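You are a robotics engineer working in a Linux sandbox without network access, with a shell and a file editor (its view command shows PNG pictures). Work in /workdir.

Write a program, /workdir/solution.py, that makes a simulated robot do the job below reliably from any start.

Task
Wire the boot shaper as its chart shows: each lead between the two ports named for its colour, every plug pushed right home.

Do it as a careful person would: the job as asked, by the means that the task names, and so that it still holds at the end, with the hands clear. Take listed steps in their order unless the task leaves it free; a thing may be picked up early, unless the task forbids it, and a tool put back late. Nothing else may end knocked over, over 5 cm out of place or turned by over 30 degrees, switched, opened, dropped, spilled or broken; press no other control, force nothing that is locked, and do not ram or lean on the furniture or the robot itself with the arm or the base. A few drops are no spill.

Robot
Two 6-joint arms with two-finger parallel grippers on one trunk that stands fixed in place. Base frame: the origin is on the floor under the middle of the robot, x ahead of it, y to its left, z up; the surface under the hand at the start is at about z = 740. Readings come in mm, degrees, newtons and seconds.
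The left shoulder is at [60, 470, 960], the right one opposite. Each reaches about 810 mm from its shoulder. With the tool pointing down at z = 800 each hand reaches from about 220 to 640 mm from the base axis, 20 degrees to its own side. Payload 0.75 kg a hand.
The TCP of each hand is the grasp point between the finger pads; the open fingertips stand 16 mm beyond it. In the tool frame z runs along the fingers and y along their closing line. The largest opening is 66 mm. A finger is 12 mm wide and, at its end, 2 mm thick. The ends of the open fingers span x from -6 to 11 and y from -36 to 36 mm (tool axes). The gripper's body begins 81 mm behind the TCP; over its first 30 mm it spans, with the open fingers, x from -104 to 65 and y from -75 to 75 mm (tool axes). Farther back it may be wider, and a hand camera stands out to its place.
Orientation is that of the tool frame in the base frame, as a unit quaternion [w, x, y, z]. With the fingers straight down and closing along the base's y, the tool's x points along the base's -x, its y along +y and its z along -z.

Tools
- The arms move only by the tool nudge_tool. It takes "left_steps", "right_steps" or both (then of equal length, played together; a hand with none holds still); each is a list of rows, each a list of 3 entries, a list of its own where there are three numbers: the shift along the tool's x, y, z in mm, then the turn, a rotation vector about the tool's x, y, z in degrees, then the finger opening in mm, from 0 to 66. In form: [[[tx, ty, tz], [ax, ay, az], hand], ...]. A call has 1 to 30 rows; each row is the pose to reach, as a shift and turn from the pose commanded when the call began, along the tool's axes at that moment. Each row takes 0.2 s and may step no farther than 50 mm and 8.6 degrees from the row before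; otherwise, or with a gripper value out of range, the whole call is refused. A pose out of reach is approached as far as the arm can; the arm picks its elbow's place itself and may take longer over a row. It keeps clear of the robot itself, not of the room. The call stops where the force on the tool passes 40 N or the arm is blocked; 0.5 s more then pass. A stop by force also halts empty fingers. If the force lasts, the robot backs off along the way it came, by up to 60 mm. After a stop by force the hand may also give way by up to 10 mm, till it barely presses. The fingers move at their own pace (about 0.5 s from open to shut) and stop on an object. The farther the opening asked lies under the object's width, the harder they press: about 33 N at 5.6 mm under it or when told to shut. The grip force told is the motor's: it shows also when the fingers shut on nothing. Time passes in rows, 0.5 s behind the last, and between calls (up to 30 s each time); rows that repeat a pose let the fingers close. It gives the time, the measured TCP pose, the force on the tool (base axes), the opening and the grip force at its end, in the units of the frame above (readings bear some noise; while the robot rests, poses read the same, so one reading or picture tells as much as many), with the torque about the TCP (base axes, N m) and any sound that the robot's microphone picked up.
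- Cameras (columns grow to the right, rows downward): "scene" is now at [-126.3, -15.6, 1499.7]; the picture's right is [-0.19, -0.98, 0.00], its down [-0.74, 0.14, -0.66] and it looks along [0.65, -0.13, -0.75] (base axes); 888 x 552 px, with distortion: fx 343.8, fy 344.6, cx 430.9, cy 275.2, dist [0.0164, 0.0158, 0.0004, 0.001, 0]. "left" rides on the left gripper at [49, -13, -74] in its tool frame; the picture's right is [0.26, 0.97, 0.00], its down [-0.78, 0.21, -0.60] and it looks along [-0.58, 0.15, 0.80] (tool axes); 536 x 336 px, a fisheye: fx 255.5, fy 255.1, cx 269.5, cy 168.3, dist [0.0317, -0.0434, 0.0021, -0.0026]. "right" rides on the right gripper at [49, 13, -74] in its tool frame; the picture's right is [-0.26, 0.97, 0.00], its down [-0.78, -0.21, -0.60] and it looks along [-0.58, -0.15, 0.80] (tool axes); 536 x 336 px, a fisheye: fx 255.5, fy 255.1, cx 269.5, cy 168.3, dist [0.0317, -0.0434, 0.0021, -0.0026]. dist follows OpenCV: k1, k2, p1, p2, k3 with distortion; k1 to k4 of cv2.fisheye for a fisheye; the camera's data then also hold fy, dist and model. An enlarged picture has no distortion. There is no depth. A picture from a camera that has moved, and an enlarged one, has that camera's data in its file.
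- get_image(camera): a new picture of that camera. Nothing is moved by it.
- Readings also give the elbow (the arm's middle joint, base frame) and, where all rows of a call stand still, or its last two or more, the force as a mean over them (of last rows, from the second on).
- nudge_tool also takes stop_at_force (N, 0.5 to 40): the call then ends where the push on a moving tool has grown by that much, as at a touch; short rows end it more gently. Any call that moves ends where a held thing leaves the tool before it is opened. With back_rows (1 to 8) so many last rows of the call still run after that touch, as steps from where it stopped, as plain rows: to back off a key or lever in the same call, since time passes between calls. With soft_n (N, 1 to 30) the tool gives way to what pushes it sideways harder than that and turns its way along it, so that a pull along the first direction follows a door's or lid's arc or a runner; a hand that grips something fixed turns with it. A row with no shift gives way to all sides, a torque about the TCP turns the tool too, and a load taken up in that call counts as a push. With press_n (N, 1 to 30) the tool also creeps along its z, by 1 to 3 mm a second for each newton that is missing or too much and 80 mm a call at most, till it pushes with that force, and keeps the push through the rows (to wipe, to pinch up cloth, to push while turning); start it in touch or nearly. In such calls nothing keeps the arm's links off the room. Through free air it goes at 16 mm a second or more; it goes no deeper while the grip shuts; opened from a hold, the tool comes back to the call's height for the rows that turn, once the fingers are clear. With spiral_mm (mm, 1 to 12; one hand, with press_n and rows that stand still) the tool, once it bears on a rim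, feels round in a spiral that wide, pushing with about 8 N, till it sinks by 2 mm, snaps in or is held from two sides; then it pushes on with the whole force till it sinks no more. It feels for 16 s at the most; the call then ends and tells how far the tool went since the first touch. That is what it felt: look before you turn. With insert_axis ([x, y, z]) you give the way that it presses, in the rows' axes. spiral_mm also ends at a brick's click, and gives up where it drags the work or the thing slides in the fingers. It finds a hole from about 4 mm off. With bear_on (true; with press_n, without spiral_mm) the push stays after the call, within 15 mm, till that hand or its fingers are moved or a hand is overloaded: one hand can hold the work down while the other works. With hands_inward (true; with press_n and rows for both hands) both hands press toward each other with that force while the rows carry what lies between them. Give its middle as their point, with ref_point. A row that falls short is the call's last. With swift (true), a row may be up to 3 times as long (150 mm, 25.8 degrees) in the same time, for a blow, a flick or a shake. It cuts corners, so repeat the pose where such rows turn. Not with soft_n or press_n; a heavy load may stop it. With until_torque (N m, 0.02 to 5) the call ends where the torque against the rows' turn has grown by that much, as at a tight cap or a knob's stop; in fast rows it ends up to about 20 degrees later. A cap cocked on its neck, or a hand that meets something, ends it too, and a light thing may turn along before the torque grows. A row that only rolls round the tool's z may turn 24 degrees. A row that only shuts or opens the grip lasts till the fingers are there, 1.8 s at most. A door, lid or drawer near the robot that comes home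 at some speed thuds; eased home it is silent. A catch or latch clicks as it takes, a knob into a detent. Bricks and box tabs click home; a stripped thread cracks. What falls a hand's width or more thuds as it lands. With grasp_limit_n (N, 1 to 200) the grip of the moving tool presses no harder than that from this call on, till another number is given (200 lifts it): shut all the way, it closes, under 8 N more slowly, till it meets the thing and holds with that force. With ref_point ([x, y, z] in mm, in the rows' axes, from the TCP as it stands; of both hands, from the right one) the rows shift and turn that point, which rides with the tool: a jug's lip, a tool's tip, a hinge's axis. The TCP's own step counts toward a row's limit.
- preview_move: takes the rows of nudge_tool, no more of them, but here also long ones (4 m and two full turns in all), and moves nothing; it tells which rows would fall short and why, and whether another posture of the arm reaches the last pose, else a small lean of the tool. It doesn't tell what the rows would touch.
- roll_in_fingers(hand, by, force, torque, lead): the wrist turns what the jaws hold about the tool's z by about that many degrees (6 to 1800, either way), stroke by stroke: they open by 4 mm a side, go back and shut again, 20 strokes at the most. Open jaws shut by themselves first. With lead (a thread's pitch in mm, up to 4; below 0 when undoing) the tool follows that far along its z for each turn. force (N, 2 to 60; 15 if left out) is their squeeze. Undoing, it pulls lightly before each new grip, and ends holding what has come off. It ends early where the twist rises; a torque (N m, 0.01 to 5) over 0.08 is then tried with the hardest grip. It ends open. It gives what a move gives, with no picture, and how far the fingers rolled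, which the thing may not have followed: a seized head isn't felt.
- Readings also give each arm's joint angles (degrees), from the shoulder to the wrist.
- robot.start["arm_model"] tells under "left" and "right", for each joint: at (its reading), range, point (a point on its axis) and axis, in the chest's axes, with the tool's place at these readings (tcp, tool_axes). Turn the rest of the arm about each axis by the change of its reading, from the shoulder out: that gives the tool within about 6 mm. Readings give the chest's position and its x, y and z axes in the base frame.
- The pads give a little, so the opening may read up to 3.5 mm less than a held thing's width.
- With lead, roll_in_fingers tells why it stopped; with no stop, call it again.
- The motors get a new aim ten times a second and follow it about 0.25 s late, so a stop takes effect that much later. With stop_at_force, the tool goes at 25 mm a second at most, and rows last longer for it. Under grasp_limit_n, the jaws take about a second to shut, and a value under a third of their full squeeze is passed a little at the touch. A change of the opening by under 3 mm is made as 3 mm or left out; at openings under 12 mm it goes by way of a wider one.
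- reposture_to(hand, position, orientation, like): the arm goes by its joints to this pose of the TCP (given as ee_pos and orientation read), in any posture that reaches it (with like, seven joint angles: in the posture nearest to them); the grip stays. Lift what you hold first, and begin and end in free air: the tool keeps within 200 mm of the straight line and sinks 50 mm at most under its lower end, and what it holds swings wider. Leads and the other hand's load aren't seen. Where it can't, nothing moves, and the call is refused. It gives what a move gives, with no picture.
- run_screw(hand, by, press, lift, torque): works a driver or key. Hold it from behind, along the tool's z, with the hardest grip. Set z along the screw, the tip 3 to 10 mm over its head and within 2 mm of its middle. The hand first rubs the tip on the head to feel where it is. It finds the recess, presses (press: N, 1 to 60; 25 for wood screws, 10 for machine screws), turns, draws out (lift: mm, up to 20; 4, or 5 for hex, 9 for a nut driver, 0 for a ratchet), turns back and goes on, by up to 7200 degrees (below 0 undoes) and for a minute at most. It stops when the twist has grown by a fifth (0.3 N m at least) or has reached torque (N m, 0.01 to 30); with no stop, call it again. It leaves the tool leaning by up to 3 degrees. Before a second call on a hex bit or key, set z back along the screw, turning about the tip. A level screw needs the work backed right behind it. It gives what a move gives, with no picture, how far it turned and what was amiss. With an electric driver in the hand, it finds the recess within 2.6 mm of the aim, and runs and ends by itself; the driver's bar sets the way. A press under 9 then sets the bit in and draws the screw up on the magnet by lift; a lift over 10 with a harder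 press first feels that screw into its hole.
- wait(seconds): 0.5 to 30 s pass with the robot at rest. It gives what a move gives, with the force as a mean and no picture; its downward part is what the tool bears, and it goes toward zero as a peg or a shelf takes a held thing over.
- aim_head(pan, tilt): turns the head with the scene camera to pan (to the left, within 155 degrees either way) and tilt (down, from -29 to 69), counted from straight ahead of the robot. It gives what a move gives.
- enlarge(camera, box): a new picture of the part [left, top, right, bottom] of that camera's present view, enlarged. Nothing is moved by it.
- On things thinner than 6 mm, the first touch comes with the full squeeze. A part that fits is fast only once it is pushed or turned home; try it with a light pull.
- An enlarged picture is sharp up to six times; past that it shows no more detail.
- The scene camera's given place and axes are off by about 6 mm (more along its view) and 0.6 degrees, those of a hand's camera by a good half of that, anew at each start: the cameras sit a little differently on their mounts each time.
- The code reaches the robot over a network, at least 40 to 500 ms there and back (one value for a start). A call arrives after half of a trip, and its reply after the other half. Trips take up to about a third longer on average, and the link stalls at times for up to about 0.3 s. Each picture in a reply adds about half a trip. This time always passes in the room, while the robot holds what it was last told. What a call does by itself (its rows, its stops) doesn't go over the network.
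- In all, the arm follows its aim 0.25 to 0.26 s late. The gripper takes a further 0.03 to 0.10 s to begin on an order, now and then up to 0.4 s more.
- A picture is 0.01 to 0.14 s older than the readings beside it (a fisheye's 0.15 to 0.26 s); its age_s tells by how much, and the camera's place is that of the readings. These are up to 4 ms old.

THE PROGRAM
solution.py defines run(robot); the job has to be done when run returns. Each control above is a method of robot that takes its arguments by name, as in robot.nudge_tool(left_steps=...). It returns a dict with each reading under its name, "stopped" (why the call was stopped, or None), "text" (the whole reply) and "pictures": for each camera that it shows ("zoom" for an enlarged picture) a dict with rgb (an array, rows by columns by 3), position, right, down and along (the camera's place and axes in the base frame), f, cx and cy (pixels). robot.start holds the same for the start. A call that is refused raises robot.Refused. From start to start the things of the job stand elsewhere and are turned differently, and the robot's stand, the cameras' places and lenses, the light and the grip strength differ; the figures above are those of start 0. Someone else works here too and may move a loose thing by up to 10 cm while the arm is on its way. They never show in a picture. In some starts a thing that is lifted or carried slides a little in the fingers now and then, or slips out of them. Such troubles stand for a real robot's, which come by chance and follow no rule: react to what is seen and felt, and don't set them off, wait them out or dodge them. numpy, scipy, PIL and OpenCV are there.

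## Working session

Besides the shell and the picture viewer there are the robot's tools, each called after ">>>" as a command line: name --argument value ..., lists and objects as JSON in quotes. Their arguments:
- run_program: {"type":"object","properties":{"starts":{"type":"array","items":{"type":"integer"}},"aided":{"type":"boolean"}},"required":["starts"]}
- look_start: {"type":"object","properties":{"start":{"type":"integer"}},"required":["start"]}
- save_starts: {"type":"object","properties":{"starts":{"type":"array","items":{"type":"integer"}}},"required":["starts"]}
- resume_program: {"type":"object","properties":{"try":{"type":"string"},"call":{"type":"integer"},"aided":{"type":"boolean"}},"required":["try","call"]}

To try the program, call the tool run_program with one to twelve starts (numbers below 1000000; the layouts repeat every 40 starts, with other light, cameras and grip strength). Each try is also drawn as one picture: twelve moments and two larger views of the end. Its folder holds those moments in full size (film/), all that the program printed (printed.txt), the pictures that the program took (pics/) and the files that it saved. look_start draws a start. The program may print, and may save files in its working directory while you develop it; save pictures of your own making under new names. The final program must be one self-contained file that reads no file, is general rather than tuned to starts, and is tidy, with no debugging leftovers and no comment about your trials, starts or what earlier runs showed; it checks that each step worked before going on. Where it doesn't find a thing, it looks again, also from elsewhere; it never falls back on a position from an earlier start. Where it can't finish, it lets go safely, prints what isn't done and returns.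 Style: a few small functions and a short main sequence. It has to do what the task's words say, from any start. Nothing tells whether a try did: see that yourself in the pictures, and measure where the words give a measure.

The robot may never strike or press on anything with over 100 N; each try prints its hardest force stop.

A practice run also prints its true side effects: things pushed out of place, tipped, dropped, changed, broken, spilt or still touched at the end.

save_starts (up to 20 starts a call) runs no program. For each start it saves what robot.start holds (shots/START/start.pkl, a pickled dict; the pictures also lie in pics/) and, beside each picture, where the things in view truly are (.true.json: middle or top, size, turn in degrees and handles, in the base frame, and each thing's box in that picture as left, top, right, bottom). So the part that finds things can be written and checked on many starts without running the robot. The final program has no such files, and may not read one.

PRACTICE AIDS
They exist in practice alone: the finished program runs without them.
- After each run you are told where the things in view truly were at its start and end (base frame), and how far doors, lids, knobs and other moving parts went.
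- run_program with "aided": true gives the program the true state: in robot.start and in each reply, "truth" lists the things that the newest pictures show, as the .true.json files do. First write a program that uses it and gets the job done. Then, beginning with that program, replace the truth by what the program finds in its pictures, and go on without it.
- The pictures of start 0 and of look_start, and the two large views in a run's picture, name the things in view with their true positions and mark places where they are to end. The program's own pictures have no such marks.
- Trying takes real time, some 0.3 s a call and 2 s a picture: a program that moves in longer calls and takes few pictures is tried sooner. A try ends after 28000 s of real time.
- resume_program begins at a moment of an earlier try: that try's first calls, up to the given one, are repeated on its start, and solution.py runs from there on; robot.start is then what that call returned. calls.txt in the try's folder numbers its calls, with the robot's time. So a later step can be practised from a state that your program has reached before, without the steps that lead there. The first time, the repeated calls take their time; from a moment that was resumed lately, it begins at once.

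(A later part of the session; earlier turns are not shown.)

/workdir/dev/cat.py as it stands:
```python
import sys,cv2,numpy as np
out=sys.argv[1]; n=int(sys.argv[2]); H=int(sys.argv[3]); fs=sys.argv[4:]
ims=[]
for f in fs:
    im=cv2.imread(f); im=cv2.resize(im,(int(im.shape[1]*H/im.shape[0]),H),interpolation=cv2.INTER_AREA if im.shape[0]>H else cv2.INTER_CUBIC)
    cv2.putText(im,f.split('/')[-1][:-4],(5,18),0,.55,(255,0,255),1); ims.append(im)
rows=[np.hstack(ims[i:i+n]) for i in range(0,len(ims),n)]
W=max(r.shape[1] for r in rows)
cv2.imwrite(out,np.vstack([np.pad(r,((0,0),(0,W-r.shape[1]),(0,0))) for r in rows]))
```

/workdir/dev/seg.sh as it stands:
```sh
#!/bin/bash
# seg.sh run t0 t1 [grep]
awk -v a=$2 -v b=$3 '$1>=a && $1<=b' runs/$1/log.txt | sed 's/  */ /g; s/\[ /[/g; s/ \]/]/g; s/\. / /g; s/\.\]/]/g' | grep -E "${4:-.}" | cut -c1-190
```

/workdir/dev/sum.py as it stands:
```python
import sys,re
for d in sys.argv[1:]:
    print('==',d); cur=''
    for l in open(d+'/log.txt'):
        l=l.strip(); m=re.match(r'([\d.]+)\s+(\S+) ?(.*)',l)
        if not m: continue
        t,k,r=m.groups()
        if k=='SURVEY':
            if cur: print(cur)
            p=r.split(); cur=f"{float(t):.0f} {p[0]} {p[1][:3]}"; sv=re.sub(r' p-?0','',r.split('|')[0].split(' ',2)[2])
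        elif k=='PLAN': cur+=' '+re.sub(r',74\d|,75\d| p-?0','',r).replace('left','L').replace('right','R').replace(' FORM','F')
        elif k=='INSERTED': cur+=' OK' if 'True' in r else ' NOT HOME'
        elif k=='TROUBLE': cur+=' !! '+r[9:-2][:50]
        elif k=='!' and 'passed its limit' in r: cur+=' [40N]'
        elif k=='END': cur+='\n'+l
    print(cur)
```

View /workdir/start0/pics/000_scene.png

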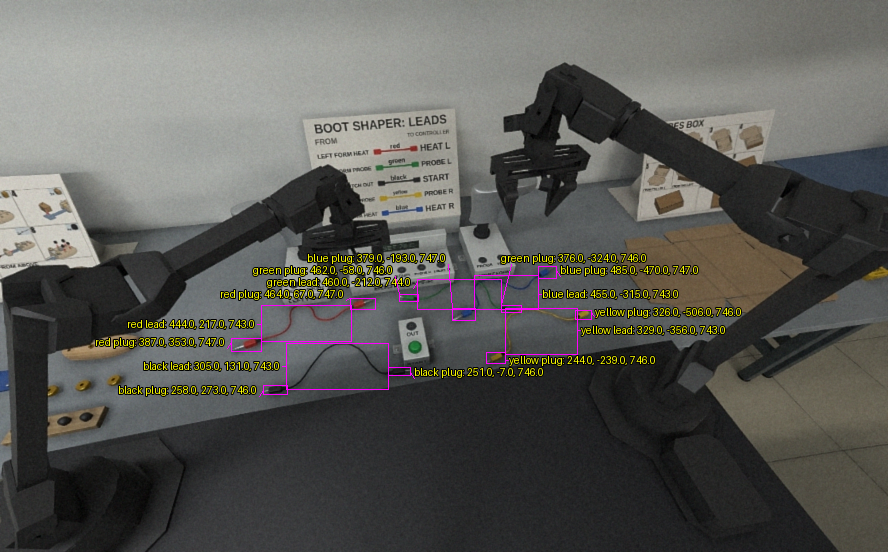

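```bash
cd /workdir && ls runs | tail -20; ls runs/018_start7 | head -80 | tr '\n' ' '; python dev/sum.py runs/018_start7; dev/seg.sh 018_start7 0 130
```

```text
014_start0
014_start22
014_start3
015_start22
016_start22
017_start22
018_start0
018_start12
018_start22
018_start7
019_start0
019_start18
019_start31
019_start5
019_start7
020_start0
021_start18
021_start31
021_start5
021_start7
calls.txt film film.png log.txt pics printed.txt solution.py state_1039.1.pkl state_1061.9.pkl state_1089.6.pkl state_1117.5.pkl state_1145.2.pkl state_12.6.pkl state_157.4.pkl state_197.8.pkl state_235.6.pkl state_292.6.pkl state_335.5.pkl state_401.4.pkl state_444.1.pkl state_506.2.pkl state_552.5.pkl state_587.1.pkl state_652.7.pkl state_683.7.pkl state_722.0.pkl state_767.1.pkl state_78.7.pkl state_829.6.pkl state_881.2.pkl state_918.6.pkl state_984.0.pkl v001__cal.jpg v001__cal.vw v002__cal.jpg v002__cal.vw v003_red_scene.jpg v003_red_scene.vw v004_red_sight.jpg v004_red_sight.vw v005_red_sight.jpg v005_red_sight.vw v006_red_held.jpg v006_red_held.vw v007_red_held.jpg v007_red_held.vw v008_red_disc.jpg v008_red_disc.vw v009_red_held.jpg v009_red_held.vw v010_red_disc.jpg v010_red_disc.vw v011_red_held.jpg v011_red_held.vw v012_red_disc.jpg v012_red_disc.vw v013_red_held.jpg v013_red_held.vw v014_red_scene.jpg v014_red_scene.vw v015_red_sight.jpg v015_red_sight.vw v016_red_sight.jpg v016_red_sight.vw v017_red_held.jpg v017_red_held.vw v018_red_held.jpg v018_red_held.vw v019_red_disc.jpg v019_red_disc.vw v020_red_held.jpg v020_red_held.vw v021_red_disc.jpg v021_red_disc.vw v022_red_held.jpg v022_red_held.vw v023_red_disc.jpg v023_red_disc.vw v024_red_held.jpg v024_red_held.vw == runs/018_start7
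13 v003 red L (580,545 y66) t55/0 c0 -> LEFTF HEAT OK
79 v014 red L (484,264 y-138) t55/0 c49 -> HEAT L !! the pin did not find the hole
157 v026 red L (496,280 y-150) t72/180 c0 -> (400,261 y-140)
198 v030 red L (460,276 y174) t72/0 c0 -> (375,321 y180)
236 v034 red L (408,334 y162) t55/0 c26 -> HEAT L OK
293 v045 gre R (354,-277 y-90) t72/0 c0 -> (400,-69 y-40)
336 v049 gre L (417,-80 y-78) t55/0 c26 -> LEFTF PROBE OK
401 v060 gre L (488,113 y-150) t90/180 c0 -> (400,201 y-140)
444 v064 gre L (411,208 y-168) t55/0 c26 -> PROBE L OK
506 v075 blu L (533,85 y78) t90/180 c22 -> (375,21 y100)
552 v079 blu R (539,-201 y-48) t55/0 c13 -> HEAT R !! the fingers closed to 16.2 mm
587 v082 blu R (536,-204 y-48) t55/0 c22 -> HEAT R OK
653 v093 blu R (384,49 y174) t90/0 c45 -> (375,-39 y120) !! the fingers closed to 17.7 mm
684 v096 blu R (385,49 y174) t90/180 c45 -> (375,-39 y120) !! the fingers closed to 17.7 mm
722 v099 blu R (388,49 y174) t72/180 c36 -> (400,-99 y140)
767 v103 yel R (387,-368 y-72) t55/0 c0 -> RIGHTF PROBE OK
830 v114 yel R (427,-61 y156) t55/180 c0 -> (475,-9 y-100)
881 v118 yel L (516,-2 y-12) t55/0 c0 -> PROBE R !! the fingers closed to 15.9 mm
919 v121 yel L (508,-3 y0) t55/0 c36 -> PROBE R OK
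984 v134 bla L (344,402 y114) t55/0 c0 -> START SWITCH OUT OK
1039 v145 bla R (492,-9 y54) t55/0 c13 -> (425,-9 y0) !! the plug has moved
1062 v147 bla R (492,-9 y54) t55/0 c22 -> (425,-9 y0) !! the plug has moved
1090 v150 bla R (492,-9 y54) t55/0 c26 -> (425,-9 y0) !! the plug has moved
1118 v152 bla L (492,-9 y54) t72/180 c36 -> (475,321 y60) !! the plug is not where it was seen
1145 v155 bla L (487,24 y-102) t55/0 c49 -> START [40N] !! the fingers closed to 2.1 mm
1179.5 END real 1441
 4.6 calib left [1.5 -2.3 -1.1] v001 2.0
 10.5 calib right [-7.2 0.6 1.1] v002 2.0
 12.6 SURVEY v003 red (580,545,748 y66 p0) (478,277,748 y-114 p0) | true [562, 528, 747]t90 [456, 252, 747]t90
 12.6 PLAN left (580,545,748 y66 p0) t55/0 c0 -> LEFT FORM HEAT
 23.3 move 22 [550.3 492.3 814.8] err [-5.5 1.7 -13.2] rot [0.4 1.6 -0] sag [0 -0.9 -0.3 0 0 0] 
 23.3 sight v004 (556,521,744 y72 p-2) d [-24.4 -23.6 -3.3] [100 83 100]
 25.8 sight v005 (556,523,745 y72 p-1) d [0.8 1.4 1] [100 88 100]
 31.0 touch [554.9 515.1 753.9] err [0.9 -0.2 1.9]
 33.9 grip 0 -> 13.8 [555.4 515.4 754.3]
 35.6 held v006 [-0.4 -1 -2] [-0.3 0.8 -1.6] [68 95 100] gap 13.8
 46.5 held v007 [0.7 -1.4 -1.9] [-0.6 -0 -1.6] [76 90 100] gap 13.8
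 46.5 port LEFT FORM HEAT off [-4.4 0.3 -1.3]
 46.5 disc v008 [590.5 404.4 784.2] d [-6.9 0.2 2.5] [100] tip [-80.9 2.5 37.3] lean [1.4 -0.8] n [-1.1 1]
 49.7 held v009 [0.7 -1.3 -1.6] [-0.7 0.6 -1.6] [71 98 93] gap 13.8
 49.7 disc v010 [584.2 400.1 786.8] d [-6.3 -4.3 2.6] [100] tip [-6.3 2.6 7.7] lean [-0.2 -0.5] n [-0.8 1.3]
 51.8 held v011 [0.8 -1.2 -1.4] [-0.7 1 -1.5] [70 96 100] gap 13.8
 51.8 disc v012 [583.5 399.7 786.8] d [-0.7 -0.3 -0] [100] tip [1 -0.4 3] lean [-0.6 -0.2] n [-0.6 1.3]
 55.8 ! the left went: [0.7, 0.0, -6.1] | stopped in row 3 (left hand): sank
 55.8 HOME az 15 face [2.4 1.3 12.3] lean [-0.7 -0.4] q [-16 31 115 125 28 -149] [579, 389, 822]t0 [454, 243, 748]t86
 57.4 push [0 0 -12] err [1.2 1.6 0.5] rot [0.2 -0.3 0.2] F [2.7, 2.0, 8.2] gap 11.8
 58.7 push [0 0 -18] err [1.1 1.8 -0.4] rot [0.1 -0.2 0.1] F [5.2, 1.4, 14.5] gap 10.5
 60.0 push [0 -1 -22] err [0.6 1.5 -2.5] rot [0.1 0.1 -0.2] F [8.3, 2.0, 17.8] gap 7.1
 61.3 push [0 -1 -25] err [0.2 1.9 -0.4] rot [0 0.1 -0.3] F [5.7, 2.4, 19.2] gap 5.7
 62.6 push [0 -1 -28] err [0.5 1.7 -1.4] rot [-0.1 0.3 -0.4] F [10.4, 1.8, 22.1] gap 3.2
 64.0 ! heard: snap
 64.0 push [0 -1 -31] err [0.1 2.1 -2.3] rot [-0.1 0.1 -0.4] F [11.0, 1.9, 27.3] gap -0.0
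 65.5 held v013 [0.1 -1.5 -0.8] [-1.3 2.6 -1.2] [71 18 96] gap 13.8
 67.4 grip 28 -> 27.9 [577.4 399.2 810.8]
 69.5 move 5 [537.6 388.9 855.3] err [4 -1.2 12.6] rot [-0.5 -1.9 0.2] sag [-0.1 -1.4 -0.3 0.1 0.3 -0.2] touch
 69.5 INSERTED LEFT FORM HEAT True true [579, 390, 789]t1 [454, 243, 748]t86
 78.7 SURVEY v014 red (484,264,748 y-138 p0) | true [579, 390, 789]t1 [454, 243, 748]t86
 78.7 PLAN left (484,264,748 y-138 p0) t55/0 c49 -> HEAT L
 85.9 sight v015 (464,246,754 y-145 p-5) d [-20.3 -18 6.2] [100 66 57]
 88.9 sight v016 (463,248,750 y-145 p-10) d [-0.7 2.2 -3.6] [100 58 91]
 94.0 touch [465 257.8 763.8] err [0.1 1.7 4.7]
 96.9 grip 0 -> 13.8 [465.7 257 765]
 98.7 held v017 [2.1 -0.8 -2.4] [0.1 -3.6 1.8] [29 82 99] gap 13.8
 107.5 held v018 [-0.2 -1.1 -7.2] [-0 -5.2 0.1] [89 85 100] gap 13.8
 107.5 port HEAT L off [-8.5 2.7 1.9]
 107.5 disc v019 [595.8 226 785.2] d [-1.3 -0.5 0.3] [100] tip [-82.9 23.9 28.4] lean [2.3 -2.9] n [-0.2 1.3]
 110.5 held v020 [0.1 -0.9 -6.9] [0 -4.3 0.1] [93 89 100] gap 13.8
 110.5 disc v021 [590.4 223 785.9] d [-5.4 -3 0.7] [100] tip [-5.9 3.5 7.8] lean [-0.1 -0.7] n [-0.4 1.5]
 112.5 held v022 [-0.1 -1 -7] [0.1 -3.5 0] [84 82 100] gap 13.8
 112.5 disc v023 [589.8 222.8 786.2] d [-0.6 -0.2 0.3] [100] tip [1.6 0.8 2.9] lean [-0.9 0.1] n [-0.2 1.5]
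 114.3 held v024 [-0.2 -0.7 -6.8] [-0.1 -4.1 0.1] [97 81 99] gap 13.8
 114.3 disc v025 [589.6 222.7 786] d [-0.2 -0.2 -0.2] [100] tip [-0.5 1.3 1.5] lean [0.7 0] n [-0.2 1.5]
```

```bash
cd /workdir && python dev/cat.py tmp/a.png 4 380 runs/018_start7/v004*.jpg runs/018_start7/v005*.jpg runs/018_start7/v008*.jpg runs/018_start7/v012*.jpg runs/018_start7/v013*.jpg runs/018_start7/v017*.jpg runs/018_start7/v023*.jpg runs/018_start7/v018*.jpg; dev/seg.sh 018_start7 114 160
```

```text
 114.3 held v024 [-0.2 -0.7 -6.8] [-0.1 -4.1 0.1] [97 81 99] gap 13.8
 114.3 disc v025 [589.6 222.7 786] d [-0.2 -0.2 -0.2] [100] tip [-0.5 1.3 1.5] lean [0.7 0] n [-0.2 1.5]
 133.9 ! the left went: [-3.8, -0.5, -2.6]
 146.5 ! stopped in row 4 (left hand): F changed by as much as was asked
 146.5 move 8 [487.7 270.7 768.7] err [-2.2 1.4 28.4] rot [-0 0.3 -0.4] sag [-0.1 -2.3 -0.8 -0.1 -0.3 -0.4] touch
 148.0 grip 28 -> 27.9 [487.1 271.4 769.6]
 150.3 move 5 [518.4 290.4 833.4] err [7.1 -1.9 19] rot [-0.4 -1.5 0.2] sag [-0.1 -2.3 -0.8 -0.1 -0.3 -0.4] touch
 150.3 TROUBLE Trouble('the pin did not find the hole')
 156.4 move 23 [297.8 441.1 1061.6] err [-2.2 1.1 21.6] rot [-1.1 -3.3 0.5] sag [-0.7 -0.3 0.5 0.4 -1.1 -0.7] 
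 157.4 SURVEY v026 red (496,280,748 y-150 p0) | true [579, 390, 789]t1 [462, 261, 749]t80
 157.4 PLAN left (496,280,748 y-150 p0) t72/180 c0 -> (400,261,748 y-140 p0)
```

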